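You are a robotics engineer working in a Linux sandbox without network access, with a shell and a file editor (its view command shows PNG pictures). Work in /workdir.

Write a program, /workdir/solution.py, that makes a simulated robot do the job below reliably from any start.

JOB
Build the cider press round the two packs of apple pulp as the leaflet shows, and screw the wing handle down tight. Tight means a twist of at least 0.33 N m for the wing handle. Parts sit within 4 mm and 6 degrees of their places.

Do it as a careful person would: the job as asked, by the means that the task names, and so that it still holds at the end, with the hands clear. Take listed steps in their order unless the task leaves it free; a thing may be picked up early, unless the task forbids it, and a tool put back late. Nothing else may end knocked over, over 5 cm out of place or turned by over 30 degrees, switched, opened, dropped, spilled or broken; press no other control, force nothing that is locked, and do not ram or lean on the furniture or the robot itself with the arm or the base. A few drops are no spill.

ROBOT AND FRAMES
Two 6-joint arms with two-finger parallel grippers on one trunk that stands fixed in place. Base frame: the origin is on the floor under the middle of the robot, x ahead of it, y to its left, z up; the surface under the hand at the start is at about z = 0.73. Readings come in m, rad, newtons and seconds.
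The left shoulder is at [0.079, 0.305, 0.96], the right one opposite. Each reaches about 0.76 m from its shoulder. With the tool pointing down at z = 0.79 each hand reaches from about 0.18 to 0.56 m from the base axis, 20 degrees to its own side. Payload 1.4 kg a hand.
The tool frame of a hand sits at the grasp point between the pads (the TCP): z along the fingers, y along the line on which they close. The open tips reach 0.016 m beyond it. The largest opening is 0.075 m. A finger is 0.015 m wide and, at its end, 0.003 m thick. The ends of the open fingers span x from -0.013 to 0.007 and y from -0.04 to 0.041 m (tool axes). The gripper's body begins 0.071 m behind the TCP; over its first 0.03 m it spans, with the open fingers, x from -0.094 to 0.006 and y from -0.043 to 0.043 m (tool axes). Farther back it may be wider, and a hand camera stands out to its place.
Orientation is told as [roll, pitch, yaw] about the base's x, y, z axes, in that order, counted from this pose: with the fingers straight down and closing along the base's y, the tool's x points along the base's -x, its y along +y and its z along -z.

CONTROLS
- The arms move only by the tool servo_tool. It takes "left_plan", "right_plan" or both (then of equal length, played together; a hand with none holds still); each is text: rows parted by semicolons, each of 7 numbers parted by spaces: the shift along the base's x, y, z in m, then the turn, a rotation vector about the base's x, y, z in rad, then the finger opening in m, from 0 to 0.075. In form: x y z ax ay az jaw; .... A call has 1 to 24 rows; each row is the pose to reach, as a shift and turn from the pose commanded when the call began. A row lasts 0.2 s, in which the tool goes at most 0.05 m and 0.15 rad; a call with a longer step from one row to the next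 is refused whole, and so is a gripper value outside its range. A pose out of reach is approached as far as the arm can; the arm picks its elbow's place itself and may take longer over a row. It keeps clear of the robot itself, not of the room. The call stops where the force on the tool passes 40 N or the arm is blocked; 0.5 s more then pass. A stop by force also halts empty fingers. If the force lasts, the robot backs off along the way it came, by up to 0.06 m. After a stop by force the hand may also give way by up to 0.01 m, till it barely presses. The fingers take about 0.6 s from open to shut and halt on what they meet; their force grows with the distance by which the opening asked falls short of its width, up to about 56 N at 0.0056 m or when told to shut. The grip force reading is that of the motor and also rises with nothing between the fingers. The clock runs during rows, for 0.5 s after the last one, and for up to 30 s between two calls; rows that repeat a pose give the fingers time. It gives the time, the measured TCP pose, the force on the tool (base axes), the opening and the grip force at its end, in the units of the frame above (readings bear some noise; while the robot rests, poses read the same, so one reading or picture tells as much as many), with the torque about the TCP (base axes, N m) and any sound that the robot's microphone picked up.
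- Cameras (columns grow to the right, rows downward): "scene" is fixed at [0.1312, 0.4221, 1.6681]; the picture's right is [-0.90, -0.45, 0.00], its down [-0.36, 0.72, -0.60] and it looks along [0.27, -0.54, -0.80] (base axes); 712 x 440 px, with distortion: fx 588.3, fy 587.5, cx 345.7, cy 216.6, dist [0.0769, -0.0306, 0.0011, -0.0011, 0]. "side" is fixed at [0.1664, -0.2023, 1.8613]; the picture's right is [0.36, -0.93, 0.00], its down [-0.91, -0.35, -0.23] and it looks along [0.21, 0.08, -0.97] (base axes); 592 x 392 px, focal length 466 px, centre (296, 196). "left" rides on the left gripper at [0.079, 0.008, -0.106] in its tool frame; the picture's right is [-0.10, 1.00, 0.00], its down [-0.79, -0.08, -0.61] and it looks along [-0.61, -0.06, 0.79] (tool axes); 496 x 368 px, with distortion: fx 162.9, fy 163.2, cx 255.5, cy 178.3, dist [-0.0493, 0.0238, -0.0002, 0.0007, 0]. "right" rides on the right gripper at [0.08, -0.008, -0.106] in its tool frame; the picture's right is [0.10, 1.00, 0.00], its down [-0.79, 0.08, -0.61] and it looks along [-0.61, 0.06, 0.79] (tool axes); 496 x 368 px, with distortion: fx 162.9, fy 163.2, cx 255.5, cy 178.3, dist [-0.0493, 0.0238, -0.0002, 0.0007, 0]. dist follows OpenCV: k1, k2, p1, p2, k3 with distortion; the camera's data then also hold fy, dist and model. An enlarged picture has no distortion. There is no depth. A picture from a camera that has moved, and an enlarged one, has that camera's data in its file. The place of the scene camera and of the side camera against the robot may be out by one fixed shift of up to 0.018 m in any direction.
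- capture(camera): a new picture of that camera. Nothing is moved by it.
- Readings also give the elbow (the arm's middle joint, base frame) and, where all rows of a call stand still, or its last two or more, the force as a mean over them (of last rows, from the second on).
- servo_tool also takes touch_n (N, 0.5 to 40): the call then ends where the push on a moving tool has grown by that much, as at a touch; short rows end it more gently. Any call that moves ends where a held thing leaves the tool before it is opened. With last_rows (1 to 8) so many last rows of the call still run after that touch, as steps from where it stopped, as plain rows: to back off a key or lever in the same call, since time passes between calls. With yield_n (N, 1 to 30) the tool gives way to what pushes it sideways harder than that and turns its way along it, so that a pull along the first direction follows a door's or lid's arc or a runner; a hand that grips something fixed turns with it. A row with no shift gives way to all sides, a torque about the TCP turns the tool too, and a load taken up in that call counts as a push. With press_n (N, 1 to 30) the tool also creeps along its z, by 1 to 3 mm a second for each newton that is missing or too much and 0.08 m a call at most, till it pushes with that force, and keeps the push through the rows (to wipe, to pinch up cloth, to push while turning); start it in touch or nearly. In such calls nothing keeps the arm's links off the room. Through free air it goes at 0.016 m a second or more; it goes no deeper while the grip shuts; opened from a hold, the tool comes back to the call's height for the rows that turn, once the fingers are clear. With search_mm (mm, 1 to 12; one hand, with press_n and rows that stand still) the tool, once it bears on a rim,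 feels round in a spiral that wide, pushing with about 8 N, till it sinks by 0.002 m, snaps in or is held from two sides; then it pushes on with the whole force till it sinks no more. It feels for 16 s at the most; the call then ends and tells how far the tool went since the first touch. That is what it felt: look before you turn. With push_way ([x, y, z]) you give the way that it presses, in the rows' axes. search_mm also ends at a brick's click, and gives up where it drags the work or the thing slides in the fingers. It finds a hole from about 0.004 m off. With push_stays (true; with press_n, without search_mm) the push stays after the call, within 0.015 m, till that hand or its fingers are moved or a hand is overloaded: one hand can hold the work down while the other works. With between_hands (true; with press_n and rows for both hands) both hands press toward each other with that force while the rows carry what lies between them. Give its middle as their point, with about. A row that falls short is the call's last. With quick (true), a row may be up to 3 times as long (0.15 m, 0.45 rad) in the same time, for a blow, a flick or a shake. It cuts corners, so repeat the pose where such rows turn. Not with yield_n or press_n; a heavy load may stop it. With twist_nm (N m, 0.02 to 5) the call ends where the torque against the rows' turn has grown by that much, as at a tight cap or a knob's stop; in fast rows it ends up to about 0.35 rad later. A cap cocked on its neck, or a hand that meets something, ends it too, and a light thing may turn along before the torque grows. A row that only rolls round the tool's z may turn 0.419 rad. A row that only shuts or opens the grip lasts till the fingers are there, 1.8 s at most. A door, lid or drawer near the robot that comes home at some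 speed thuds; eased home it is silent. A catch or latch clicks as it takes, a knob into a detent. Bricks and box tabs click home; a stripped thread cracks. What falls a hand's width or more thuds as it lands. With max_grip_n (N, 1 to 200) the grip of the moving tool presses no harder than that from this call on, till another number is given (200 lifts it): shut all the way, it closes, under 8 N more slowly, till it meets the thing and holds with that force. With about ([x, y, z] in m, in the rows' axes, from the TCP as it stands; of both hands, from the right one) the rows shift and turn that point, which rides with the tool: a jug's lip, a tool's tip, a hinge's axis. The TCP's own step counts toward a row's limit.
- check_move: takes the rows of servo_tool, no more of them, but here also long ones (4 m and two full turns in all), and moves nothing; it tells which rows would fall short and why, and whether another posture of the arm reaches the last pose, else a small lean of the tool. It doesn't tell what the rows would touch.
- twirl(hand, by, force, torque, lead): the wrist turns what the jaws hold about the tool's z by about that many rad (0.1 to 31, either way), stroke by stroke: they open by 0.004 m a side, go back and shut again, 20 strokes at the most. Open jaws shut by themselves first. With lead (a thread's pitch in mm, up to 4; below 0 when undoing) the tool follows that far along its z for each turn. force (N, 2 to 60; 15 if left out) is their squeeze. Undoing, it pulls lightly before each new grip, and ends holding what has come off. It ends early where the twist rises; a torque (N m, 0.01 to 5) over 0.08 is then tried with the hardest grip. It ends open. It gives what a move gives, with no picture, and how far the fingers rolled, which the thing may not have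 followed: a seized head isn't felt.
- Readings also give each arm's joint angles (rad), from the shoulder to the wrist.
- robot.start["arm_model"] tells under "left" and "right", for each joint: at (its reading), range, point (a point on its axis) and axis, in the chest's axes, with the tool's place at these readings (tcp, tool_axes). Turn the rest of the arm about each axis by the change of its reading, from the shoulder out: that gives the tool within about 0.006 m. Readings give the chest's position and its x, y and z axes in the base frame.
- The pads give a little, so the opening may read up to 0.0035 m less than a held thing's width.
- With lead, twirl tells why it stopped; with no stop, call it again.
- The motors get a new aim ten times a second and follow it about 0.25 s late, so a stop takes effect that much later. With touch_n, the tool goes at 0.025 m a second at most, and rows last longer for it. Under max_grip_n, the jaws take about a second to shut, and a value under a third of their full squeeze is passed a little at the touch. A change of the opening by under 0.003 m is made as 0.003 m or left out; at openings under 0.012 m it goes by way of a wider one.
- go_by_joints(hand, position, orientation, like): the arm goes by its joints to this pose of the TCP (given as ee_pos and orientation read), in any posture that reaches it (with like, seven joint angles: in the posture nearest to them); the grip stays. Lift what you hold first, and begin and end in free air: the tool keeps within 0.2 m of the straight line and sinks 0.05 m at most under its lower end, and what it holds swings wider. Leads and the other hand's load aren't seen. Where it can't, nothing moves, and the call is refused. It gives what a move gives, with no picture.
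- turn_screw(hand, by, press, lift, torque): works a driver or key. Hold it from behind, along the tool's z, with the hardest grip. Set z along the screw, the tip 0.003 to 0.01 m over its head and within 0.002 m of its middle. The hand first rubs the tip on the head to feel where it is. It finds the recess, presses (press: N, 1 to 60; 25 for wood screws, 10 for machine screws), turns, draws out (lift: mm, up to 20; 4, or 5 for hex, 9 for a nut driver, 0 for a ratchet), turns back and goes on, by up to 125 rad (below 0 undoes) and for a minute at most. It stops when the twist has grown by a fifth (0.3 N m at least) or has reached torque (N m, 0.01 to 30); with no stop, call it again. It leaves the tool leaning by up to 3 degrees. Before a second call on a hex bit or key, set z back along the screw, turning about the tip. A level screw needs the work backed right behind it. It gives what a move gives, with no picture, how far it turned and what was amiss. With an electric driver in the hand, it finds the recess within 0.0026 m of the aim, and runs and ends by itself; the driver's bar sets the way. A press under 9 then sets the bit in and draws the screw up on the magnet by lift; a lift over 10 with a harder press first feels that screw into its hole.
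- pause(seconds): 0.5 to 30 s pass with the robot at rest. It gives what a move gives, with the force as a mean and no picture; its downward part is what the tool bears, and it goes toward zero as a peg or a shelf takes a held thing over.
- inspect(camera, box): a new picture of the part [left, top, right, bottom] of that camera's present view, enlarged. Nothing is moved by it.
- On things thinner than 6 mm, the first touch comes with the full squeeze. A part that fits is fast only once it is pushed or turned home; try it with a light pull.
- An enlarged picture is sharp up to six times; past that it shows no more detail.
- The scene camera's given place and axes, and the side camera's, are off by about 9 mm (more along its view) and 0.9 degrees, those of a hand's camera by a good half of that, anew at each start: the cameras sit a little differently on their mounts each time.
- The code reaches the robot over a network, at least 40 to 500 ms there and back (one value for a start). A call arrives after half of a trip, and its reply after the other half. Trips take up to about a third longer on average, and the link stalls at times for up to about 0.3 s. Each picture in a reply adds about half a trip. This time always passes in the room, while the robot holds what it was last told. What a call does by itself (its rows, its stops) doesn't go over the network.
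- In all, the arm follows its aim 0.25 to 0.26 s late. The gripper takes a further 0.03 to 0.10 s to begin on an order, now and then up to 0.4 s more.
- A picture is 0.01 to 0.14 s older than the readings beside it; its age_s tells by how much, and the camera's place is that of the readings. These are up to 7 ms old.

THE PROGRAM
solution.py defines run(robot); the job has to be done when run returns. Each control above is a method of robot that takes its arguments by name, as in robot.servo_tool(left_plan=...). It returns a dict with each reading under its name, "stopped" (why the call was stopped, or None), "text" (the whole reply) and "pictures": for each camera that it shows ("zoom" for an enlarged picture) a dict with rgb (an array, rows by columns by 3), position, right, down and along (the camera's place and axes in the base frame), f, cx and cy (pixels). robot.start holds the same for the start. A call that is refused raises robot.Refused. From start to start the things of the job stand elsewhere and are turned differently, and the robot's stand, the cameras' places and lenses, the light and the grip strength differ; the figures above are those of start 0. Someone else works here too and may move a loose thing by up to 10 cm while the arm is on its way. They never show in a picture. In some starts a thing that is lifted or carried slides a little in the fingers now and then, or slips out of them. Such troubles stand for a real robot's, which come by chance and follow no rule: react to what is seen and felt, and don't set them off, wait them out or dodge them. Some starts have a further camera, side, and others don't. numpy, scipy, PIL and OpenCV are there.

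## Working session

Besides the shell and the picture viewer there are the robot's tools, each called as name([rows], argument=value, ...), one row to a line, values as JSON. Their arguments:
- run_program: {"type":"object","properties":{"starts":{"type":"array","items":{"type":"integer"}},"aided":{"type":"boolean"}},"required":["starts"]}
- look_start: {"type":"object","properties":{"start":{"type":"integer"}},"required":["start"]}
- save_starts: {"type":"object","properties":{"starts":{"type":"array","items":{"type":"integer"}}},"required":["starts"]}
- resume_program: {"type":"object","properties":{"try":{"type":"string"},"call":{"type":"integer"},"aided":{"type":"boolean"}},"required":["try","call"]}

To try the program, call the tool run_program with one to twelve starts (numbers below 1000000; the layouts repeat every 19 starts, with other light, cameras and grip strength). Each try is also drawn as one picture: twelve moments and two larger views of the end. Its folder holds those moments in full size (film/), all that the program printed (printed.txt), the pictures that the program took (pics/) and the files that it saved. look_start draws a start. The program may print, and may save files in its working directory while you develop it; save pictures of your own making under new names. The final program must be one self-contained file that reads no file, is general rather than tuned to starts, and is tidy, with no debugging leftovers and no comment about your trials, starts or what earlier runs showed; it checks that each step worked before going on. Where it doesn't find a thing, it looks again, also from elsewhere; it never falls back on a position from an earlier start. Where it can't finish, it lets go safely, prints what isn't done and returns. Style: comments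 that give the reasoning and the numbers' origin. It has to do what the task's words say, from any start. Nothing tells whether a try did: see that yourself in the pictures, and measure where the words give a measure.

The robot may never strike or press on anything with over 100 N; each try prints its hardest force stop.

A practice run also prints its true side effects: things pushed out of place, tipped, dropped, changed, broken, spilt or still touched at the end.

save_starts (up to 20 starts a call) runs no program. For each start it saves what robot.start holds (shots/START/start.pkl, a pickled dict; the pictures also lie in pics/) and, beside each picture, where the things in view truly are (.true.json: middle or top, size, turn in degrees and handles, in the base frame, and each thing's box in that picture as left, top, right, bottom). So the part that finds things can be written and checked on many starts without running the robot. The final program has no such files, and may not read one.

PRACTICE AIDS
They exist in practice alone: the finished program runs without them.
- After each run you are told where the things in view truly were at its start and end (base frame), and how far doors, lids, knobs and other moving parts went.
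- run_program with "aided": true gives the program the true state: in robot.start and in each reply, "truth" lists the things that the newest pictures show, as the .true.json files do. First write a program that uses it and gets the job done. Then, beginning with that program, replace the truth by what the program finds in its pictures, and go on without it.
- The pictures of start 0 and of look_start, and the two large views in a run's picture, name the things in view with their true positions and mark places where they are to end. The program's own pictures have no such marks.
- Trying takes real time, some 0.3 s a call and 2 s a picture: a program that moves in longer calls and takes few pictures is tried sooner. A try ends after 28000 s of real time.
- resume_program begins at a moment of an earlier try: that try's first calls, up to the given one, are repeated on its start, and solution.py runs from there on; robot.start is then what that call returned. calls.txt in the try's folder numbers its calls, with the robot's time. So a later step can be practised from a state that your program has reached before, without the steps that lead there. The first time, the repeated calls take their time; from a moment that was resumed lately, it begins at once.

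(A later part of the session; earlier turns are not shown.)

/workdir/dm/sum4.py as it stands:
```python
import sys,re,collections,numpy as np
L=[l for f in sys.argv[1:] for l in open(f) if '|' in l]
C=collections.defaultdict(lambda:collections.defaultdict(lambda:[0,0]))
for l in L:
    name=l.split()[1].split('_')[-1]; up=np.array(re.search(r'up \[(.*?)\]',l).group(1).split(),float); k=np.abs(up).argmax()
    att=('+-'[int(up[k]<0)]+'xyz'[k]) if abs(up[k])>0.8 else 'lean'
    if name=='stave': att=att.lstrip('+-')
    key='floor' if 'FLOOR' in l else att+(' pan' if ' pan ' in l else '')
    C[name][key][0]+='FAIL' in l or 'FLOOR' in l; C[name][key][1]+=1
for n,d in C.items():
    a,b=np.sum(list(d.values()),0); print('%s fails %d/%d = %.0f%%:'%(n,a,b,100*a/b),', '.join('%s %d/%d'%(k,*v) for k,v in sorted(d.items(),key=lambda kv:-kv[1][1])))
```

```bash
cd /workdir && cat src/l_plan.py
```

```text
# ------------------------------------------------------------------ planning
STRETCH = 0.25    # rad of reserve; with less, the arm is so nearly stretched that it pushes hard for a small error


class Seat:
    """Where a part belongs, as a pose in the pan's frame.

    `entry` is the height over that pose at which the part meets what guides it,
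    and `drops` are the heights from which it may be let go.
    """

    def __init__(self, name, z, entry, drops, yaw=0.0, out=0.0):
        self.name, self.entry, self.drops = name, entry, drops
        self.local = pose(rz(yaw), rz(yaw) @ [out, 0, z])
        # It arrives over its place, and a little farther out if it has to stand beside something.
        self.aside = 0.012 * self.local[:3, 0] * (name in ("pack", "stave", "plate"))
        self.rise = 0.014 + (SPINDLE_TOP - z if name == "hoop" else entry)


def leaflet_steps():
    """The seats of the leaflet's steps 2 to 8. Heights follow from stacking the parts on the pan's floor."""
    walls, hoop, plates = SLOT_TOP - PAN_FLOOR, PAN_FLOOR + STAVE[2] - HOOP_LIP, PAN_FLOOR + PACK_H
    block = plates + PLATE_H
    collar = block + BLOCK_H
    return [[Seat("pack", PAN_FLOOR, walls, [0.001, 0.005], a) for a in (0, math.pi)],
            [Seat("stave", PAN_FLOOR, walls, [0.001, 0.005, 0.009], (k + 0.5) * math.pi / 4, SLOT_R) for k in range(8)],
            [Seat("hoop", hoop, HOOP_LIP, [0.001, 0.005])],
            [Seat("plate", plates, hoop + HOOP_H - plates, [0.001, 0.004, 0.007, 0.012], a) for a in (0, math.pi)],
            [Seat("block", block, SPINDLE_TOP - block, [0.001, 0.008, 0.016])],
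            [Seat("collar", collar, SPINDLE_TOP - collar, [0.001, 0.008, 0.016])],
            [Seat("wing", SPINDLE_TOP - 0.005, 0.005, [0.0])]]


def tightness(gaps):
    """The cost of passing that close to something; the hands are known to about a millimetre."""
    return np.where(gaps > 0.001, 2 * (1 - gaps / 0.008) ** 2, np.inf)


class Station:
    """A place where a part is taken or left, and what each arm's grips cost there.

    The part has the pose `local` in `base` (None: the base frame), or any of its
    `turns` from there. It comes and goes by way of the shift `lift`, and may be
    let go from the heights `drops`; at the height `entry` it meets what guides it. At
    first only the arm's reach is reckoned with; `examine` then tells what the obstacles leave.
    """

    def __init__(self, thing, base, local, obstacles, lift, drops=(0.0,), tolls=0.0, turns=None, entry=0.0, seat=None):
        self.thing, self.base, self.local, self.entry, self.seat = thing, base, local, entry, seat
        self.obstacles, self.lift, self.drops = obstacles, lift, drops
        self.turns = thing.kind.turns if turns is None else turns
        self.tolls = np.broadcast_to(tolls, len(self.turns))
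        self.tools, self.widths, self.tables, self.ways = thing.kind.tools, thing.kind.widths, {}, {}

    def as_held(self, arm):
        """The call of an arm that has the part in its fingers already; None if that grip won't do here."""
        station = copy.copy(self)
        station.tools, station.widths = inv(self.thing.local)[None], np.array([arm.opening + 0.001])
        station.tables, station.ways = {}, {}
        station.examine(arm)
        return Call(station, arm, 0) if np.isfinite(station.costs(arm)[0]) else None

    @property
    def T(self):
        return self.base.T @ self.local if self.base else self.local

    def table(self, arm):
        """The costs [turn, grip]."""
        if arm not in self.tables:
            tools = (self.T @ self.turns)[:, None] @ self.tools
            reserve = np.minimum(arm.solve(tools)[1], arm.solve(shifted(tools, self.lift))[1])
            lowest = (tools[..., 2, :3] @ HAND_HULL.T).min(2) + tools[..., 2, 3] + self.drops[-1]
            reserve[(tools[..., 2, 2] > 0.3) | (lowest < TABLE_Z + 0.004)] = 0
            costs = 2 * np.maximum(1 - reserve / 0.35, 0) ** 2 + 20 * np.maximum(0.15 - reserve, 0) + self.tolls[:, None]
            self.tables[arm] = np.where(reserve > 0.05, costs, np.inf)
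        return self.tables[arm]

    def costs(self, arm):
        # The obstacles are likely to add something.
        return self.table(arm).min(0) + 0.4 * (arm not in self.ways)

    def examine(self, arm):
        """Find for each grip the best opening, height of release and way off, and what they cost."""
        table = self.table(arm)
        turn, grip = np.nonzero(np.isfinite(table))
        tools, widths = self.T @ self.turns[turn] @ self.tools[grip], self.widths[grip]

        def cost_of(rows, shifts, openings, part_stays=True):
            costs, parts = np.zeros(len(rows)), self.T @ self.turns[turn[rows]]
            for shift in shifts:
                q, reserve = arm.solve(shifted(tools[rows], shift))
                costs[reserve < 0.03] = np.inf
                if (left := np.isfinite(costs)).any():
                    gaps = arm.room(q[left], openings[left], self.obstacles, 0.008)
                    for shape, poses in hand_bodies(arm.tool_at(q[left]), openings[left]) * part_stays:
                        gaps = np.minimum(gaps, clearance(shape, poses, self.thing.shape, parts[left], 0.008))
                    costs[left] = np.maximum(costs[left], tightness(gaps))
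            return costs

        best, drop, opening = np.full(len(grip), np.inf), np.zeros(len(grip)), widths.copy()
        rows = np.arange(len(grip))
        rows = rows[np.isfinite(cost_of(rows, [self.drops[-1] * UP], widths + 0.007))]
        for height, (spare, extra) in itertools.product(self.drops, ((0.022, 0), (0.013, 0.1), (0.007, 0.2))):
            todo = rows[best[rows] > extra + 60 * height]
            wide = np.minimum(widths[todo] + spare, 0.075)
            costs = cost_of(todo, [height * UP], wide) + extra + 60 * height
            better = costs < best[todo]
            best[todo[better]], drop[todo[better]], opening[todo[better]] = costs[better], height, wide[better]
        best[rows] += 0.5 * cost_of(rows, [self.lift[2] * UP / 2, self.lift], widths[rows], False)
        # Open fingers come and go along themselves, or from above.
        passage, off = np.full(len(grip), np.inf), np.zeros((len(grip), 3))
        for extra, way in ((0, -0.05 * tools[:, :3, 2]), (0.15, np.tile(0.045 * UP, (len(grip), 1)))):
            todo = np.nonzero(np.isfinite(best) & (passage > extra))[0]
            low = drop[todo, None] * UP
            costs = 0.5 * cost_of(todo, [low + s * way[todo] for s in (0.25, 0.55, 1)], opening[todo]) + extra
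            better = todo[costs < passage[todo]]
            passage[todo], off[better] = np.minimum(costs, passage[todo]), way[better]
        table[turn, grip] += best + passage
        self.ways[arm] = {key: way for key, *way in zip(zip(turn, grip), drop, opening, off)}


def screwed(T, axis, angles):
    """The pose or poses T, turned down the thread round the point `axis` by each of the angles."""
    return np.array([shifted(turned(np.eye(4), -a * UP, axis), -PITCH * a / (2 * math.pi) * UP) @ T for a in angles])


class Thread(Station):
    """A place of the wing handle on the spindle; a grip is the better the farther the arm can follow it round."""

    def table(self, arm):
        if arm not in self.tables:
            table, tools = super().table(arm), (self.T @ self.turns)[:, None] @ self.tools
            free = arm.solve(screwed(tools, self.T[:3, 3], np.arange(0, 91, 15) * DEG))[1] > STRETCH
            table += np.tensordot([3, 2, 1, 0.5, 0.4, 0.2, 0.2], 1 - np.cumprod(free, 0), 1)
        return self.tables[arm]


class Call:
    """An arm's call at a station with one of the part's grips."""

    def __init__(self, station, arm, grip):
        turn = station.table(arm)[:, grip].argmin()
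        self.station, self.arm, self.turn = station, arm, station.turns[turn]
        self.grip, self.width, self.cost = station.tools[grip], station.widths[grip], station.costs(arm)[grip]
        self.drop, self.opening, self.off = station.ways[arm][turn, grip]

    @property
    def T(self):
        """The part's pose."""
        return self.station.T @ self.turn

    def tool(self, shift):
        """The tool's pose with the part, as it is held, at `shift` from its place."""
        return shifted(self.T, shift) @ inv(self.station.thing.local)

    def height(self):
        return self.station.thing.middle[2] - apply(self.T, self.station.thing.shape.middle)[2]

    def postures(self):
        """The arm's postures at the station, lifted from it, and clear of it."""
        return self.arm.solve(shifted(self.T @ self.grip, [np.zeros(3), self.station.lift, self.off, self.off + 0.05 * UP]))[0]


def lift_of(cell, thing, T):
    """The shift that frees a part at the pose T: from the ground, from a groove or slot, or from the spindle."""
    place = apply(inv(cell.pan.T), T[:3, 3])
    if thing.name in ("hoop", "block", "collar", "wing") and norm(place[:2]) < 0.05:
        return UP * max(0.025, SPINDLE_TOP + 0.014 - place[2])
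    return UP * (0.04 if thing.name == "stave" else 0.025)


def fallen(thing):
    return tilt_of(thing.T) > 35 * DEG


def way_out(cell, thing):
    """The shift that frees a part where it is: straight up, unless something lies over it."""
    ways = np.array([lift_of(cell, thing, thing.T)] + [rz(a * DEG) @ [0.06, 0, z] for z in (0.04, 0.012) for a in range(0, 360, 20)])
    poses = shifted(thing.T, ways[:, None] * np.linspace(0.15, 1, 7)[:, None]).reshape(-1, 4, 4)
    gaps = room([(thing.shape, poses)], cell.obstacles(skip=[thing]), 0.005).reshape(len(ways), -1)
    return ways[0 if gaps[0].min() > -0.002 else np.argmax(3 * gaps.min(1) + gaps[:, -1])]


def source(cell, thing, toll=0.0):
    """The station at which a thing now is; of one that has fallen over, either end may come out on top."""
    turns, lift = (thing.kind.alike, way_out(cell, thing)) if fallen(thing) else (None, lift_of(cell, thing, thing.T))
    return Station(thing, thing, np.eye(4), cell.obstacles(skip=[thing]), lift, tolls=toll, turns=turns)


def goal(cell, thing, seat, obstacles, leeway=False):
    lift = seat.rise * UP + cell.pan.T[:3, :3] @ seat.aside
    sort, turns, tolls = Station, None, 0.0
    if seat.name == "wing":
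        sort, turns = Thread, cell.kinds["collar"].turns
    if seat.name == "pack" and leeway:
        # The play round a pack allows a small turn and lean, which bring the wrist 2 cm nearer.
        leans = [(0, 0), (0, 3.5), (0, -3.5), (2, 3.5), (2, -3.5)]
        turns = np.array([turned(np.eye(4), [0, -lean * DEG, yaw * DEG], [0.025, 0, 0.06]) for lean, yaw in leans])
        tolls = [0, 1, 1, 1.5, 1.5]
    return sort(thing, cell.pan, seat.local, obstacles, lift, seat.drops, tolls, turns, seat.entry, seat)


def level_places(cell, kind, up, span):
    """Poses, each with its base, in which a part rests wholly on a board, or on the table between the boards."""
    shape, rest, places = kind.shape, resting(kind.shape, up), []
    corners = np.vstack([apply(board.T, board.shape.corners)[:, :2] for board in cell.boards()])
    spots = level_grid((cell.front(), corners[:, 1].min()), corners.max(0), 0.015).reshape(-1, 2)
    for yaw in np.arange(0, span, 30):
        T = shifted(pose(rz(yaw * DEG)) @ rest, np.c_[spots, np.full(len(spots), TABLE_Z)])
        feet = apply(T, shape.points[apply(rest, shape.points)[:, 2] < 0.004])
        beyond = [(np.abs(apply(inv(board.T), feet))[..., :2] - board.shape.high[:2]).max(2) for board in cell.boards()]
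        places.append((cell.pan, T[(np.min(beyond, (0, 2)) > 0.01) & (feet[..., 0].min(1) > cell.front() + 0.025)]))
        for board, out in zip(cell.boards(), beyond):
            # The wide hoop stands firmly even with a part of it over the edge.
            on = shifted(T[out.max(1) < (0.03 if kind.name == "hoop" else -0.003)], (board.T[2, 3] + BOARD - TABLE_Z) * UP)
            places.append((board, on[clearance(shape, shifted(on, 0.012 * UP), board.shape, board.T, 0.01) >= 0.01]))
    return places


def rests(cell, thing, obstacles, up=None, drops=(0.001,), toll=1.2):
    """Stations at which a part may be left on level ground with its direction `up` upward, or else upright as it came."""
    grooved, up = up is None and thing.name == "stave", UP if up is None else up
    turns = thing.kind.alike[up @ thing.kind.alike[:, :3, :3] @ up > 0.999]
    if grooved:
        rack = cell.rack()
        places = [(rack, shifted(rack.T, [rack.T[:3, :3] @ [x, y, BOARD] for y in (-0.055, -0.02, 0.02, 0.055)])) for x in GROOVES]
    else:
        places = level_places(cell, thing.kind, up, 360 / len(turns))
    ground = [t.shape for t in cell.boards()] + [cell.fixtures[0][0]]
    stations, loose = [], [(shape, T) for shape, T in obstacles if shape not in ground]
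    for base, poses in places:
        gaps = room([(thing.shape, poses)], loose, 0.03) if len(poses) else np.zeros(0)
        # The roomiest ones, some way apart.
        while len(gaps) and gaps.max() > 0.01:
            T = poses[gaps.argmax()]
            lift = lift_of(cell, thing, T)
            stations.append(Station(thing, base, inv(base.T) @ T, obstacles, lift, drops, toll, turns, RAIL_H * grooved))
            gaps[np.linalg.norm(poses[:, :3, 3] - T[:3, 3], axis=1) < (0.02 if grooved else 0.06)] = 0
    return stations


def cheapest(arms, starts, between, ends, stops):
    """The cheapest way from one of `starts` to one of `ends`, by up to `stops` of the stations `between`.

    Returns its cost and its legs (station, station, arm, grip).
    """
    grips = starts[0].thing.kind.costs
    reached, best = [(0.0, [], station) for station in starts], (np.inf, [])
    for _ in range(stops + 1):
        onward = {}
        for arm in arms:
            leaving = np.array([cost + station.costs(arm) for cost, _, station in reached])
            first, held = leaving.argmin(0), leaving.min(0) + grips
            for station in between + ends:
                costs = held + station.costs(arm)
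                grip = costs.argmin()
                if costs[grip] < onward.get(station, (np.inf,))[0]:
                    _, legs, before = reached[first[grip]]
                    onward[station] = costs[grip], legs + [(before, station, arm, grip)]
        best = min([best] + [onward[end] for end in ends if end in onward], key=lambda way: way[0])
        if not (reached := [(*onward[station], station) for station in between if station in onward]):
            break
    return best


def best_way(cell, things, seat):
    """The cost and the legs of the best way to bring one of the things to a seat."""
    arms, best = list(cell.arms.values()), (np.inf, [])
    # Unless it is settled which of them goes, each stays in the way.
    obstacles = cell.obstacles(skip=things * (len(things) == 1))
    # The nearest ones had better go first, so that the others needn't be carried over them.
    distances = np.array([norm(thing.middle - cell.pan.T[:3, 3]) for thing in things])
    starts = [source(cell, thing, toll) for thing, toll in zip(things, 6 * (distances - distances.min()))]
    for stops in (0, 2):
        ends = [goal(cell, things[0], seat, obstacles, leeway=stops > 0)]
        between = rests(cell, things[0], obstacles) if stops else []
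        if stops and len(things) == 1 and fallen(things[0]):
            # It may first have to be laid down again, turned another way.
            up = things[0].T[2, :3]
            between += rests(cell, things[0], obstacles, np.sign(up) * (np.abs(up) == np.abs(up).max()), (0.002, 0.007))
            if things[0].name == "stave":
                # The wrist can't always roll far enough for a groove; on its end alone a stave falls if it leans by 4 degrees.
                between += rests(cell, things[0], obstacles, UP, (0.0,), 3.0)
        for _ in range(120):
            cost, legs = cheapest(arms, starts, between, ends, stops)
            unsure = [(station, arm) for *stations, arm, _ in legs for station in stations if arm not in station.ways]
            if not unsure:
                best = cost, legs
                break
            station, arm = min(unsure, key=lambda one: one[0] in between)
            station.examine(arm)
        # Setting down costs more than this.
        if best[0] < 3.5:
            break
    return best


def plan(cell, things, seat, begun):
    """The next leg, as two calls, on the way of one of the things to a seat; None if there is none.

    What lies in the seat has to go first. What is `begun` or has been dropped goes first if it can; else the others make room for it.
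    """
    entering = shifted(cell.pan.T @ seat.local, np.outer([0, seat.rise], UP))
    things = [t for t in things if clearance(t.shape, entering, t.shape, t.T, 0.001).min() < 0] or things
    things = [t for t in things if not on_flat_side(t)]
    urgent = [t for t in things if t is begun or (t.name == "stave" and fallen(t))]
    others = [t for t in things if t not in urgent]
    for groups in ([[t] for t in urgent], [others] * (len(others) > 1), [[t] for t in others]):
        _, legs = min((best_way(cell, group, seat) for group in groups), key=lambda way: way[0], default=(0, []))
        if legs:
            first, second, arm, grip = legs[0]
            second.thing = first.thing
            return Call(first, arm, grip), Call(second, arm, grip)
    return None


def stave_order(cell, seats):
    """The last stave must go where there is room between all the others, and so on backward."""
    stave = next(t for t in cell.things if t.name == "stave" and not t.fitted)
    order, left = [], list(seats)
    while left:
        costs = []
        for seat in left:
            others = [(stave.shape, cell.pan.T @ other.local) for other in left if other is not seat]
            station = goal(cell, stave, seat, cell.obstacles() + others)
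            for arm in cell.arms.values():
                station.examine(arm)
            costs.append(min((station.costs(arm) + stave.kind.costs).min() for arm in cell.arms.values()))
        easy = [left[k] for k in np.argsort(costs) if costs[k] <= min(costs) + 0.5]
        order, left = easy[::-1] + order, [seat for seat in left if seat not in easy]
    return order
```

```bash
cd /workdir && export OMP_NUM_THREADS=1 && python3 dm/sum4.py dm/r_new0.txt dm/r_new1.txt; for k in 0 1; do ids=$(grep FAIL dm/r_new$k.txt | grep -E 'stave|pack' | awk '{print $1}'); (nohup python3 dm/s5.py new $ids > dm/sh_$k.txt 2>&1 &); done; cat src/g_arm.py
```

```text
stave fails 34/150 = 23%: x 22/79, z 0/28, lean 6/12, z pan 1/12, y 1/7, x pan 2/6, lean pan 0/2, y pan 0/2, floor 2/2
pack fails 46/130 = 35%: -x 29/46, +z 1/36, +z pan 0/22, +x 10/11, lean 2/9, floor 2/2, +x pan 2/2, -x pan 0/2
hoop fails 8/36 = 22%: +z 0/19, -z 8/8, +z pan 0/5, lean 0/2, -y pan 0/2
plate fails 10/50 = 20%: +z 1/35, +z pan 0/5, -x 4/4, lean 2/2, lean pan 1/1, +x 1/1, -z 1/1, -y 0/1
block fails 8/24 = 33%: +z 2/16, -z 1/3, +z pan 2/2, lean pan 2/2, +y pan 1/1
collar fails 2/24 = 8%: +z 1/20, lean pan 0/1, -z pan 1/1, +z pan 0/1, -z 0/1
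wing fails 6/36 = 17%: +z 1/18, -x 0/7, -z 4/4, +z pan 1/4, +x 0/3
# ---------------------------------------------------------------------- arms
class Trouble(Exception):
    """A step did not go as planned."""


def room(bodies, obstacles, cap=0.012):
    """For each pose of the moving bodies, the least gap to the obstacles, up to `cap`."""
    boxes = np.array([apply(T, shape.corners) for shape, T in obstacles])
    # The robot itself stops an arm that comes within about 15 mm of the other.
    berths = np.array([0.015 * (shape in MARGINS) for shape, _ in obstacles])
    gaps = np.full(len(bodies[0][1]), cap)
    for shape, poses in bodies:
        extra, box = MARGINS.get(shape, 0.0) + berths, apply(poses, shape.corners)
        lows, highs = boxes.min(1) - cap - extra[:, None], boxes.max(1) + cap + extra[:, None]
        near = ((box.min(1)[:, None] < highs) & (box.max(1)[:, None] > lows)).all(2)
        for k in np.nonzero(near.any(0))[0]:
            rows = np.nonzero(near[:, k] & (gaps > 0))[0]
            if len(rows):
                gaps[rows] = np.minimum(gaps[rows], clearance(shape, poses[rows], *obstacles[k], cap + extra[k]) - extra[k])
    return gaps


class Arm:
    """One arm: where its tool truly is, and moves to true poses.

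    The true joint angles are the read ones plus fixed offsets (the task gives 2
    to 6 degrees at the tool) plus a sag in proportion to the weight's lever about
    each joint; the swivel, which no weight bears on, lags by its backlash instead.
    The whole arm also stands a little shifted and tilted. What is left
    is play, a twist of the tool that fades as it moves. The read angles in turn
    trail the aim as springs do, and by their friction.
    """

    PLAY = spread6(0.9, 0.17)
    GIVE = 1 / np.array([80, 80, 80, 11, 10, 10])    # rad per N m, from how far the joints trail under a known weight
    FRICTION = np.array([2, 5.5, 3.3, 2.5, 3.1, 2.4]) / 1000    # rad, half of what a joint's lag changes by as it turns back
    HAND_WEIGHT, HAND_CENTRE, BACKLASH = 9.0, np.array([-0.028, 0, -0.1]), 0.002

    def __init__(self, robot, belief, hand):
        self.robot, self.belief, self.hand = robot, belief, hand
        # Offsets, sags, play and stand; means and spreads are from fitting this model to pictures of the pan.
        self.errors = np.r_[np.zeros(6), self.BACKLASH, 0.03, 0.01, 0.05, 0.11, 0.1, np.zeros(12)]
        offsets, sags = [0.012, 0.015, 0.015, 0.065, 0.04, 0.04], [0.0006, 0.015, 0.025, 0.04, 0.04, 0.07]
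        self.trim, self.swivel = np.zeros(6), 0.0
        self.slot = belief.enrol(self, np.r_[offsets, sags, self.PLAY, spread6(4, [0.3, 0.7, 0.05])])
        self.foot = pose(None, [SWIVEL_X, SIDE[hand] * SWIVEL_Y, SHOULDER_Z])
        self.reading = self.held = None
        self.load = 0.0, np.zeros(3)    # the weight that the tool bears, and its centre
        self.read(robot.start)
        self.aim, self.jaw = self.reading, 0.075
        # At the start the TCP is only millimetres off its reading, so the shift all but cancels the offsets there.
        mix = np.eye(24)
        mix[18:21, :6] = -(adjoint(pose(None, -self.T[:3, 3])) @ joint_twists(hand, self.q))[:3]
        belief.cov[self.slot, self.slot] = mix @ belief.cov[self.slot, self.slot] @ mix.T

    def read(self, reply, aims=()):
        self.posture = list(reply[self.hand + "_joint angles"])
        self.angles = joints_of(self.hand, self.posture)
        turn = Rotation.from_euler("xyz", reply[self.hand + "_orientation"]).as_matrix()
        # The pose and the joint angles are read with separate noise, so their mean is better than either.
        reading = blend(pose(turn @ TOOL_DOWN, reply[self.hand + "_ee_pos"]), fk(self.hand, self.angles), 0.4)
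        self.opening = reply[self.hand + "_finger_gap"]
        self.force, self.torque = (np.array(reply[self.hand + key]) for key in ("_wrist_force", "_wrist_torque"))
        if self.reading is not None:
            shift, turn = gap(self.reading, reading)
            keep = math.exp(-norm(shift) / 0.08 - norm(turn) / 0.4 - 0.06 * (norm(shift) > 0.00025))
            play, cov = slice(self.slot.start + 12, self.slot.start + 18), self.belief.cov
            self.errors[12:18] *= keep
            cov[play] *= keep
            cov[:, play] *= keep
            cov[play, play] += np.diag(self.PLAY ** 2) * (1 - keep ** 2)
        self.reading = reading
        self.swing(ik(self.hand, np.array([*aims, reading]))[0][:, 0])
        self.levers = self.levers_at(self.angles)
        self.residue = inv(fk(self.hand, self.angles)) @ reading
        self.correct(0)

    def swing(self, angles):
        """Follow the swivel's outer side through the motor's angles; it only moves once the backlash is taken up."""
        for angle in [*angles[np.abs(angles - angles[-1]) > 0.015], angles[-1]]:
            self.swivel = np.clip(self.swivel, angle - self.BACKLASH, angle + self.BACKLASH)
        self.slack = (self.swivel - angles[-1]) / self.BACKLASH

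    def torques(self, q, force, point, twist=np.zeros(3)):
        """The joint torques with which `point` (tool frame) exerts a force and a twist (base axes)."""
        return joint_twists(self.hand, q).T @ np.r_[force, np.cross(apply(fk(self.hand, q), point), force) + twist]

    def levers_at(self, q):
        weight, centre = self.load
        levers = self.torques(q, -UP, self.HAND_CENTRE) + self.torques(q, -UP * weight / self.HAND_WEIGHT, centre)
        return np.r_[self.slack, levers[1:]]

    def correct(self, errors):
        self.errors = self.errors + errors
        self.q = self.angles + self.errors[:6] + self.errors[6:12] * self.levers
        self.stand = nudged(self.foot, self.errors[18:]) @ inv(self.foot)
        self.T = nudged(self.tool_at(self.q) @ self.residue, self.errors[12:18])

    def jacobian(self):
        J, twists = np.zeros((6, len(self.belief.cov))), adjoint(self.stand) @ joint_twists(self.hand, self.q)
        J[:, self.slot] = np.c_[twists, twists * self.levers, adjoint(self.T), adjoint(self.stand @ self.foot)]
        return J

    def tool_at(self, q):
        return self.stand @ fk(self.hand, q)

    def solve(self, T):
        """The true joint angles for true tool poses, and their reserve."""
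        return ik(self.hand, inv(self.stand) @ T, self.q - self.angles)

    def bodies(self, q=None, opening=None, tool=None):
        """Shapes and poses of the fingers, palm, camera and limbs, now or at other joint angles."""
        frames = self.stand @ links(self.hand, self.q if q is None else q)
        if tool is None:
            tool = self.T if q is None else frames[..., 6, :, :]
        return (hand_bodies(tool, self.opening if opening is None else opening)
                + [(shape, frames[..., joint, :, :]) for joint, shape in LIMBS])

    def room(self, q, opening, obstacles, cap, load=None):
        """For each posture, the least gap to the obstacles and to the arm's own root; `load` is a shape and its grip."""
        bodies = self.bodies(q, np.broadcast_to(opening, len(q)))
        carried = [(load[0], bodies[2][1] @ load[1])] if load else []
        gaps = room(bodies + carried, obstacles, cap)
        for shape, poses in bodies[:4] + carried:
            for own in ((SHOULDER, self.stand @ links(self.hand, q)[:, 0]), bodies[4]):
                gaps = np.minimum(gaps, clearance(shape, poses, *own, cap))
        return gaps

    def command(self, q):
        """The joint aims that, but for friction, hold the load at the true angles q."""
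        read = q - self.errors[:6] - self.errors[6:12] * self.levers_at(q - (self.q - self.angles))
        return read + self.GIVE * self.torques(q, UP * self.load[0], self.load[1])

    def aim_for(self, T, force=np.zeros(3), point=np.zeros(3), twist=np.zeros(3)):
        """The aim that has the tool at the true pose T, pushing with `force` at `point` and twisting."""
        q = self.solve(T)[0]
        return fk(self.hand, self.command(q) + self.trim + self.GIVE * self.torques(q, force, point, twist))

    def retrim(self):
        """In free air, put down to friction whatever the tool now trails its aim."""
        self.trim = np.clip(ik(self.hand, self.aim)[0] - self.command(self.solve(self.T)[0]), -0.04, 0.04)

    def stale_trim(self):
        """The share of the trim that the last move's friction left, and that goes once the joints turn again."""
        return 0.65 * np.clip(self.trim, -2 * self.FRICTION, 2 * self.FRICTION)

    def run(self, aims):
        """Command a row for each of `aims`; returns why it stopped, or None."""
        for k in range(0, len(aims), 24):
            rows = [np.r_[np.concatenate(gap(self.aim, T)), self.jaw] for T in aims[k:k + 24]]
            plan = "; ".join(" ".join(f"{value:.5f}" for value in row) for row in rows)
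            reply = self.robot.servo_tool(**{self.hand + "_plan": plan})
            self.read(reply, [] if reply["stopped"] else aims[k:k + 24])
            stopped = reply["stopped"] or ("out of reach" if f"{self.hand} hand out of reach" in reply["text"] else None)
            if stopped:
                self.anchor()
                return stopped
            self.aim = aims[k:k + 24][-1]
        return None

    def anchor(self):
        """Command the pose that the tool has: rows count from the commanded pose, which a stop leaves unknown."""
        self.aim, self.trim = self.reading, np.zeros(6)
        turn = Rotation.from_matrix(self.aim[:3, :3] @ TOOL_DOWN.T).as_euler("xyz")
        with contextlib.suppress(self.robot.Refused):
            self.read(self.robot.go_by_joints(hand=self.hand, position=self.aim[:3, 3].tolist(),
                                              orientation=turn.tolist(), like=self.posture))

    def paced(self, aims, pace):
        """Rows from the present aim through `aims`, of at most `pace` m and 4 rad a metre of it, easing in and out."""
        aims = [self.aim, *aims]
        steps = [max(norm(d) / pace, norm(w) / min(0.14, 4 * pace + 0.02), 1e-6)
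                 for d, w in map(gap, aims, aims[1:])]
        marks = np.r_[0, np.cumsum(steps)]
        n = math.ceil(marks[-1] + (1.0 if marks[-1] > 1 else 0))
        speed = np.ones(n)
        speed[[0, -1]] = 0.5 if n > 2 else 1
        rows = []
        for mark in np.cumsum(speed) / speed.sum() * marks[-1]:
            k = min(np.searchsorted(marks, mark) - 1, len(steps) - 1)
            rows.append(blend(aims[k], aims[k + 1], (mark - marks[k]) / steps[k]))
        return rows

    def move(self, aims, pace):
        # The wrist still creeps for some tenths of a second, which would spoil the next picture.
        stopped = self.run(self.paced(aims, pace) + [aims[-1]] * 2)
        if stopped:
            raise Trouble(f"the {self.hand} arm was stopped: {stopped}")

    def follow(self, path, haste):
        """Go through true joint angles in free air; the less the haste, the less it cuts corners."""
        self.trim = np.zeros(6)
        self.move([fk(self.hand, self.command(q)) for q in path], haste * (0.03 if self.held else 0.042))

    def line(self, T, pace=0.015):
        """Go straight to the true pose T."""
        shift, turn = gap(self.T, T)
        n, steps = 1 + int(norm(shift) / 0.03 + norm(turn) / 0.2), self.solve(T)[0] - self.q
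        # A joint that turns lags the way it now goes.
        self.trim += (1 - np.exp(-np.abs(steps) / 0.01)) * (self.FRICTION * np.sign(steps) - self.stale_trim())
        self.move([self.aim_for(blend(self.T, T, (k + 1) / n)) for k in range(n)], pace)

    def settle(self, T, within=0.0012, point=np.zeros(3)):
        """Go straight to T in free air, and on till `point` (tool frame) is `within` of its place."""
        # The joints stick and slip, so after four tries it makes do with less.
        for enough in [within] * 4 + [max(within, 0.002)] * 2 + [0.004]:
            self.retrim()
            if norm(apply(self.T, point) - apply(T, point)) < enough and norm(gap(self.T, T)[1]) < 8 * enough:
                break
            self.line(T)
        if norm(apply(self.T, point) - apply(T, point)) > 0.005:
            raise Trouble(f"something holds the {self.hand} hand back")

    def fingers(self, opening):
        self.jaw = min(0.075, max(0.0, opening))
        self.run([self.aim] * 2)

    def release(self):
        """Count the hand as empty."""
        if self.held:
            self.held.attach(None)
        self.held, self.load = None, (0.0, np.zeros(3))
```

```bash
cd /workdir && cat src/i_cell.py src/j_route.py
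```

```text
# ------------------------------------------------------------- the workplace
class Thing(Frame):
    def __init__(self, belief, kind, parent, local, spread):
        super().__init__(belief, parent, local, spread)
        self.kind, self.fitted = kind, False

    @property
    def shape(self):
        return self.kind.shape

    @property
    def name(self):
        return self.kind.name

    @property
    def middle(self):
        return apply(self.T, self.shape.middle)


class Cell:
    """The robot, its cameras and the things before it, as far as they are known."""

    def __init__(self, robot):
        self.robot, self.belief, self.kinds = robot, Belief(), part_kinds()
        self.arms = {hand: Arm(robot, self.belief, hand) for hand in SIDE}
        self.cameras = {name: Camera(self.belief, name, picture, self.arms.get(name))
                        for name, picture in robot.start["pictures"].items()}
        self.things, self.pan = [], None
        # The table, and the plate and post of the robot's own stand.
        self.fixtures = [(box_shape(0.17, 1.2, -1.2, 1.2, 0.6, TABLE_Z, step=0.5), np.eye(4)),
                         (box_shape(-0.2, 0.168, -0.428, 0.428, 0.8, 0.883, step=0.02), np.eye(4)),
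                         (box_shape(-0.17, -0.07, -0.05, 0.05, 0.875, 1.7, step=0.03), np.eye(4))]

    def add(self, kind, parent, local, spread):
        self.things.append(Thing(self.belief, self.kinds[kind], parent, local, spread))
        return self.things[-1]

    def forget(self, thing):
        if thing in self.things:
            self.things.remove(thing)
            self.belief.retire(thing)

    @contextlib.contextmanager
    def keeping_over(self, pts):
        """For the while, have the hands keep out of the box round the points; it reaches far down, so that the way out is upward."""
        self.fixtures.append((box_shape(*np.c_[pts.min(0) - 0.5 * UP, pts.max(0)].ravel(), step=0.1), np.eye(4)))
        try:
            yield
        finally:
            del self.fixtures[-1]

    def other(self, arm):
        return next(a for a in self.arms.values() if a is not arm)

    def boards(self):
        return [t for t in self.things if t.name in ("board", "rack", "full rack")]

    def rack(self):
        return next(t for t in self.things if t.name == "rack")

    def front(self):
        """The table begins at about this x: 50 to 70 mm before the boards."""
        return min((apply(t.T, t.shape.corners)[:, 0].min() for t in self.boards()), default=0.24) - 0.06

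    def screens(self, camera, but=None):
        """All that may hide something from a camera or in a shot, in its frame."""
        bodies = [(t.shape, t.T) for t in self.things if t is not but and not isinstance(t.parent, Arm)]
        bodies += camera.robot_then if isinstance(camera, Shot) else self.robot_before(camera)
        to_camera = inv(camera.T)
        return [(shape, to_camera @ T) for shape, T, *owner in bodies + self.fixtures[1:3] if owner != [but]]

    def robot_before(self, camera):
        """The arms and what they hold, but for the camera's own housing."""
        bodies = [(arm.held.shape, arm.held.T, arm.held) for arm in self.arms.values() if arm.held]
        for arm in self.arms.values():
            bodies += [body for body in arm.bodies() if not (arm is camera.parent and body[0] is STALK)]
        return bodies

    def hidden(self, camera, pts):
        """Which of the points the arms hide from a camera, or hid in a shot."""
        rays = pts - camera.T[:3, 3]
        ranges = np.linalg.norm(rays, axis=1)
        bodies = camera.robot_then if isinstance(camera, Shot) else self.robot_before(camera)
        depths = [shape.depth(apply(inv(T), camera.T[:3, 3]), rays / ranges[:, None] @ T[:3, :3]) for shape, T, *_ in bodies]
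        return np.min(depths, 0) < ranges

    def shoot(self, camera, pts=None):
        """Take a picture, enlarged round the points if there are any; None if they are out of view."""
        if pts is None:
            reply = self.robot.capture(camera=camera.name)
        elif box := camera.box_round(pts):
            reply = self.robot.inspect(camera=camera.name, box=box)
        else:
            return None
        return Shot(camera, next(iter(reply["pictures"].values())), self.robot_before(camera))

    def try_fit(self, shot, thing):
        """Fit a thing to a shot; None if too little of it would be in view."""
        X, screens = inv(shot.T) @ thing.T, self.screens(shot, thing)
        outline = Outline(shot.view, thing.shape, X, screens)
        if outline.share.sum() < 3:
            return None
        prior = self.belief.spread(thing, shot) + np.diag(spread6(0.3, 0.1) ** 2)
        fit = match(shot.view, outline, X, prior, thing.kind.rough)
        if np.abs(apply(fit.pose, thing.shape.corners) - apply(X, thing.shape.corners)).max() > 0.006:
            # So far from where it was expected, other edges of it are in view.
            outline = Outline(shot.view, thing.shape, fit.pose, screens)
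            if outline.share.sum() >= 3:
                fit = Fit(shot.view, outline, X, prior, thing.kind.rough, twist_of(inv(X) @ fit.pose), [3, 2, 1])
        fit.good = fit.quality > (0.5 if thing.name == "pan" else 0.4) and fit.surprise < 40
        return fit

    def track(self, shot, thing):
        """Fit a thing to a shot, and take the result in if it is good."""
        fit = self.try_fit(shot, thing)
        if fit and fit.good:
            self.belief.fuse(thing, shot, fit.pose, fit.info, fit.pull)
        return fit

    def reconcile(self, thing, shots):
        """Track a thing in all the shots, beginning with the one whose fit the others bear out best; returns the fits."""
        def fits(order):
            return [fit for shot in order if (fit := self.track(shot, thing))]

        def merit(order):
            with self.belief.trial():
                return sum(fit.merit for fit in fits(order))

        return fits(max((shots[k:] + shots[:k] for k in range(len(shots))), key=merit, default=[]))

    @contextlib.contextmanager
    def all_views(self, pts, marks):
        """Shots of the points from every camera, each with the `marks` tracked in it."""
        shots = [shot for camera in self.cameras.values() if (shot := self.shoot(camera, pts))]
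        for shot, mark in itertools.product(shots, marks):
            self.track(shot, mark)
        yield shots
        for shot in shots:
            self.belief.retire(shot)

    def choose_turn(self, thing, shots, turns):
        """Turn a thing about its z by the one of `turns` (degrees) in which it suits the shots best."""
        def merit(T):
            thing.local = T
            return sum(fit.merit for shot in shots if (fit := self.try_fit(shot, thing)))

        thing.local = max([thing.local @ pose(rz(a * DEG)) for a in turns], key=merit)

    def look(self, camera, things, pts=None):
        """Take a picture round `pts` (or round the things) and track the things in turn."""
        shot = self.shoot(camera, np.vstack([apply(t.T, t.shape.points) for t in things]) if pts is None else pts)
        if shot is None:
            return {}
        fits = {thing: self.track(shot, thing) for thing in things}
        self.belief.retire(shot)
        return {thing: fit for thing, fit in fits.items() if fit}

    def measure(self, thing, base, point, enough):
        """Look from the cameras that tell most, till `point` of a thing is known against `base` to `enough` (m).

        Returns the fits of the thing.
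        """
        near = apply(base.T, base.shape.points) if isinstance(base, Thing) else np.zeros((0, 3))
        near = near[np.linalg.norm(near - apply(thing.T, point), axis=1) < 0.07]
        pts = np.vstack([apply(thing.T, thing.shape.points), near])
        things = [t for t in (base, thing) if isinstance(t, Thing)]
        cameras, fits = list(self.cameras.values()), []

        def doubt(cov):
            H = adjoint(pose(None, -point)) @ self.belief.relation(thing, base)
            spread = H @ cov @ H.T
            return math.sqrt(np.trace(spread[:3, :3]) + 0.025 ** 2 * np.trace(spread[3:, 3:]))

        def promise(camera):
            box, cov = camera.box_round(pts), self.belief.cov
            for t in things if box else ():
                X = inv(camera.T) @ t.T
                outline = Outline(camera.lens.enlarged(box), t.shape, X, self.screens(camera, t), 150)
                if outline.share.sum() >= 3:
                    H, info = self.belief.relation(t, camera), outline.promise(X, t.kind.rough)
                    PH = cov @ H.T
                    cov = cov - PH @ np.linalg.solve(np.eye(6) + info @ H @ PH, info) @ PH.T
            return doubt(cov)

        while cameras and len(fits) < 3:
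            now, outlook = doubt(self.belief.cov), [promise(camera) for camera in cameras]
            # A fit to the wrong edges may pass as good, but hardly twice, and never as very good.
            sure = sum(1 + (fit.quality > 0.55) for fit in fits if fit.good) >= 2
            if sure and (now < enough or min(outlook) > 0.88 * now):
                break
            fit = self.look(cameras.pop(int(np.argmin(outlook))), things, pts).get(thing)
            fits += [fit] if fit else []
        return fits

    def find_fingers(self, arm):
        """A hand's camera sits some millimetres off its given place: measure that on the fingers."""
        camera, jaws = self.cameras[arm.hand], finger_shape([1, -1], arm.opening)
        shot = self.shoot(camera, apply(arm.T, jaws.edges[jaws.edges[:, 14] < 2, :3]))
        self.belief.retire(shot)
        X = inv(camera.T) @ arm.T
        prior = self.belief.spread(arm, camera) + np.diag(spread6(0.3, 0.1) ** 2)
        fit = match(shot.view, Outline(shot.view, jaws, X), X, prior, 0.0004)
        if fit.quality > 0.45:
            self.belief.fuse(arm, camera, fit.pose, fit.info, fit.pull)
        return fit.quality > 0.45

    def obstacles(self, arm=None, skip=()):
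        """What `arm` must keep clear of; with no arm, all that stays where it is."""
        bodies = [(t.shape, t.T) for t in self.things if t not in skip and not isinstance(t.parent, Arm)]
        if arm:
            other = self.other(arm)
            bodies += other.bodies() + ([(other.held.shape, other.held.T)] if other.held else [])
        return bodies + self.fixtures
# ------------------------------------------------------------ moving the arms
LEVERS = np.array([0.5, 0.5, 0.4, 0.28, 0.22, 0.14])    # how far the hand moves, at most, for a rad of each joint


def hazard(cell, arm, q):
    """For each posture, how bad it would be to lose the held part there: high up, atilt or near the table's edge."""
    if not arm.held:
        return np.ones(len(q))
    shape, T = arm.held.shape, arm.tool_at(q) @ arm.held.local
    height = apply(T, shape.corners)[..., 2].min(1) - TABLE_Z
    brink = np.maximum(cell.front() + 0.1 - apply(T, shape.middle[None])[:, 0, 0], 0)
    return 1 + np.maximum(height, 0) / 0.02 + brink / 0.01 + np.minimum(np.arccos(np.clip(T[:, 2, 2], -1, 1)) / (10 * DEG), 2)


def low_poses(arm, goal, rng, count=4000):
    """Tool poses, drawn at random, that hold the part low along its way and have it turned partly, either way round."""
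    shape, (first, last) = arm.held.shape, arm.tool_at(np.array([arm.q, goal])) @ arm.held.local
    turn, along = gap(first, last)[1], np.clip(rng.uniform(-0.15, 1.25, (count, 1)), 0, 1)
    turns = np.where(rng.random((count, 1)) < 0.2 * (norm(turn) > 2), turn - 2 * math.pi * unit(turn), turn)
    T = np.tile(first, (count, 1, 1))
    shares = np.clip(along + 0.25 * rng.normal(size=(count, 1)), 0, 1)
    T[:, :3, :3] = Rotation.from_rotvec(shares * turns).as_matrix() @ first[:3, :3]
    spots = (1 - along) * apply(first, shape.middle) + along * apply(last, shape.middle)
    spots += rng.choice([0.02, 0.06, 0.12], (count, 1)) * rng.normal(size=(count, 3))
    shifts, top = spots - apply(T, shape.middle[None])[:, 0], max(first[2, 3], last[2, 3]) - TABLE_Z + 0.11
    shifts[:, 2] = TABLE_Z + 0.018 + top * rng.random(count) ** 2 - apply(T, shape.corners)[..., 2].min(1)
    return shifted(T, shifts) @ inv(arm.held.local)


def route(cell, arm, goal, margin=0.014):
    """A path of joint angles to `goal` that keeps `margin` from everything, or what its ends allow; None if none is found.

    It is the cheapest way over a roadmap whose legs are only checked when they are wanted.
    """
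    obstacles, rng = cell.obstacles(arm), np.random.default_rng(2)

    def gaps(q):
        return arm.room(q, arm.opening, obstacles, margin + 0.001, arm.held and (arm.held.shape, arm.held.local))

    def clear(nodes, i, j):
        length = norm((nodes[i] - nodes[j]) * LEVERS)
        s = np.linspace(0, 1, 2 + int(length / 0.008))
        need = np.full(len(s), margin)
        for end, k, away in ((0, i, s), (1, j, 1 - s)):
            if k == end:
                # The gap has to grow from what it is at the ends, and the faster while things seem to overlap.
                least, way = end_gaps[end] - 0.0015, away * length
                need = np.minimum(need, np.maximum(least + 4 * margin * way, np.minimum(0, least + 0.25 * way)))
        q = nodes[i] + np.outer(s, nodes[j] - nodes[i])
        return all((gaps(q[k::3]) >= need[k::3]).all() for k in range(min(3, len(s))))

    def search(nodes, checked, longest=np.inf):
        lengths, hazards = cdist(nodes * LEVERS, nodes * LEVERS), hazard(cell, arm, nodes)
        costs = np.where(lengths < longest, (lengths + 0.01) * (hazards[:, None] + hazards) / 2, np.inf)
        for _ in range(80):
            for leg, free in checked.items():
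                costs[leg] = costs[leg] if free else np.inf
            before, path = dijkstra(costs, indices=0, return_predecessors=True)[1], [1]
            while path[0] > 0:
                path.insert(0, before[path[0]])
            if path[0] < 0:
                break
            legs = list(zip(path, path[1:]))
            # The tight places are at the ends.
            for leg in legs[-1:] + legs:
                if leg not in checked:
                    checked[leg] = clear(nodes, *leg)
                if not checked[leg]:
                    break
            else:
                return [nodes[i] + s * (nodes[j] - nodes[i]) for i, j in legs
                        for s in np.linspace(0, 1, 2 + int(lengths[i, j] / 0.02))[1:]]
        return None

    nodes, checked = np.array([arm.q, goal]), {}
    end_gaps = gaps(nodes)
    lifts = [(-back, 0, up) for up in (0.02, 0.05, 0.085, 0.125) for back in (0, 0.04)]
    q, reserve = arm.solve(np.vstack([shifted(T, lifts) for T in arm.tool_at(nodes)]))
    nodes = np.vstack([nodes, q[reserve > 0.02]])
    if arm.held:
        # Short legs keep the part level.
        q, reserve = arm.solve(low_poses(arm, goal, rng))
        q = np.vstack([goal, q[reserve > 0.1][:1500]])
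        low = np.vstack([nodes, q[1:][gaps(q)[1:] > margin]])
        if path := search(low, {}, 0.1) or search(low, {}, 0.16):
            return path
    for scatter in (0.0, 0.15, 0.3, 0.5, 0.5):
        if scatter:
            pairs = nodes[rng.integers(len(nodes), size=(2, 60))]
            q = pairs[0] + rng.random((60, 1)) * (pairs[1] - pairs[0]) + scatter * rng.normal(size=(60, 6))
            back, reserve = arm.solve(arm.tool_at(q))
            q = q[(reserve > 0.1) & (np.abs(back - q).max(1) < 1e-6)]
            nodes = np.vstack([nodes, q[gaps(q) >= margin][:20]]) if len(q) else nodes
        if path := search(nodes, checked):
            return path
    return None


def travel(cell, arm, T):
    """Take the tool to the pose T, round whatever is in the way."""
    q, reserve = arm.solve(T)
    for margin in (0.014, 0.008, 0.004) if reserve > 0 else ():
        if path := route(cell, arm, q, margin):
            return arm.follow(path, margin / 0.014)
    raise Trouble(f"no free way for the {arm.hand} arm")


def good_postures(arm, merit):
    """Joint angles with the hand well over the table, best first by merit(q, frames); drawn at random and refined."""
    rng = np.random.default_rng(3)
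    low, high = np.array([-1.3, -1.0, -1.0, -2.0, -1.15, -1.8]), np.array([1.3, 1.4, 1.2, -0.2, 1.15, 1.8])
    q, kept, merits = rng.uniform(low, high, (20000, 6)), np.zeros((0, 6)), np.zeros(0)
    for scatter in (0.2, 0.1, 0):
        frames = arm.stand @ links(arm.hand, q)
        back, reserve = arm.solve(frames[:, 6])
        up = (frames[:, 6, 2, 3] > TABLE_Z + 0.13) & (frames[:, 6, 0, 3] > 0.1)
        up &= (reserve > 0.12) & (np.abs(back - q).max(1) < 1e-6)
        kept, merits = np.vstack([kept, q[up]]), np.r_[merits, merit(q[up], frames[up])]
        best = np.argsort(-merits)[:1500]
        kept, merits = kept[best], merits[best]
        q = np.clip(np.repeat(kept[:150], 20, 0) + scatter * rng.normal(size=(3000, 6)), low, high)
    return kept


def take_posture(cell, arm, postures, shun=()):
    """Go to the first of the postures that has room, also from the bodies in `shun`, and a way to it."""
    margins = itertools.chain((0.014, 0.014, 0.008), itertools.repeat(0.004, 12))
    for batch in np.array_split(postures, 30):
        roomy = arm.room(batch, 0.075, cell.obstacles(arm) + list(shun), 0.035) >= 0.035
        for q, margin in zip(batch[roomy][:2], margins):
            with contextlib.suppress(Trouble):
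                if path := route(cell, arm, q, margin):
                    return arm.follow(path, margin / 0.014)
    raise Trouble(f"no free place for the {arm.hand} arm")


def sight(camera, frames, pts):
    """For each posture, how finely a hand's camera sees level ground at the points (0: not at all), and its places."""
    eyes = frames[:, 6] @ camera.local
    rays = pts - eyes[:, None, :3, 3]
    in_tool, ranges = rays @ frames[:, 6, :3, :3], np.linalg.norm(rays, axis=2)
    # As the camera sees them, the fingers begin 30 degrees off the tool's z.
    free = camera.lens.inside(camera.lens.project(rays @ eyes[:, :3, :3]), 8) & (-in_tool[..., 0] < 0.55 * in_tool[..., 2])
    steep = np.maximum(-rays[..., 2] / ranges, 0)
    near = max(0.18, 0.6 * norm(np.ptp(pts, axis=0)))
    return free * np.sqrt(steep * near / np.maximum(ranges, near)), eyes[:, :3, 3]


def shadow(cell, frames, pts):
    """For each posture, the share of the fixed cameras' rays to the points that the arm cuts."""
    joints = frames[..., :3, 3][:, [1, 2, 3, 5, 6]]
    knots = np.concatenate([joints, (joints[:, 1:] + joints[:, :-1]) / 2], 1)
    cut = []
    for eye in [camera.T[:3, 3] for camera in cell.cameras.values() if camera.parent is None]:
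        rays = (pts - eye) / np.linalg.norm(pts - eye, axis=1, keepdims=True)
        aside = ((knots - eye) ** 2).sum(2)[..., None] - ((knots - eye) @ rays.T) ** 2
        cut.append((aside.min(1) < 0.08 ** 2).mean(1))
    return np.mean(cut, 0)


def vantage(cell, arm, pts, before):
    """Take a hand's camera to where it sees the points well, in another way than in the postures `before`."""
    def merit(q, frames):
        seen, eyes = sight(cell.cameras[arm.hand], frames, pts)
        merits = seen.mean(1) * (seen > 0).mean(1)
        for old in [arm.q] + before[-6:]:
            eye = (arm.tool_at(old) @ cell.cameras[arm.hand].local)[:3, 3]
            merits *= 1 - np.exp(-((eyes - eye) ** 2).sum(1) / 0.16 ** 2 - ((q - old) ** 2).sum(1) / 3.0 ** 2)
        return merits

    take_posture(cell, arm, good_postures(arm, merit))
    before.append(arm.q)


def park(cell, arm, pts, shun=()):
    """Get an arm out of the way of the work at the points and of the fixed cameras, with its own camera on them."""
    middle = pts.mean(0)

    def merit(q, frames):
        hand = frames[:, 5:, :3, 3]
        away = np.linalg.norm((hand - middle)[..., :2], axis=2).min(1)
        aside = (SIDE[arm.hand] * (hand[..., 1] - middle[1])).min(1)
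        near = np.maximum(0.3 - away, 0) + np.maximum(0.25 - aside, 0)
        return sight(cell.cameras[arm.hand], frames, pts)[0].mean(1) - 2 * shadow(cell, frames, pts) - 10 * near

    take_posture(cell, arm, good_postures(arm, merit), shun)
```

```bash
cd /workdir && sleep 420; cat dm/sh_0.txt dm/sh_1.txt | cut -c1-170
```

```text
5 76_166_stave [ 0.598 -0.137  0.773] up [0.74 0.19 0.64] table | 2 legs 5.7 after 3 56s
55 76_345_stave [ 0.653 -0.203  0.736] up [1. 0. 0.] table | FAIL stuck after 1 33s
62 76_379_stave [0.7   0.037 0.74 ] up [-1.   -0.02 -0.07] table | FAIL after 6 34s
81 76_57_pack [ 0.402 -0.13   0.75 ] up [-1.   -0.07 -0.  ] table | 2 legs 5.7 after 2 86s
88 76_57_pack [ 0.62  -0.086  0.754] up [-0.99 -0.13  0.1 ] table | FAIL after 6 65s
94 76_91_pack [ 0.317 -0.176  0.75 ] up [-0.99  0.14  0.  ] table | 2 legs 5.7 after 3 68s
238 77_56_pack [ 0.315 -0.141  0.75 ] up [ 1.  0. -0.] table | FAIL after 6 46s
3 76_166_stave [ 0.596 -0.11   0.763] up [0.86 0.05 0.51] table | 2 legs 6.7 after 1 19s
44 76_310_stave [ 0.545 -0.111  0.771] up [ 0.77 -0.07  0.63] table | 2 legs 8.3 after 3 61s
87 76_57_pack [ 0.623 -0.099  0.75 ] up [-1.   -0.07  0.  ] table | 3 legs 10.1 after 5 80s
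95 76_91_pack [ 0.325 -0.199  0.75 ] up [-1.    0.09 -0.  ] table | 2 legs 5.7 after 2 39s
108 77_131_pack [0.28 0.08 0.75] up [-1.   -0.01  0.  ] table | 3 legs 9.7 after 6 121s
144 77_269_stave [0.498 0.103 0.768] up [0.82 0.19 0.54] table | 1 legs 4.7 after 1 21s
230 77_56_pack [0.365 0.194 0.787] up [ 0.48 -0.    0.88] rack | 1 legs 3.0 after 1 24s
```

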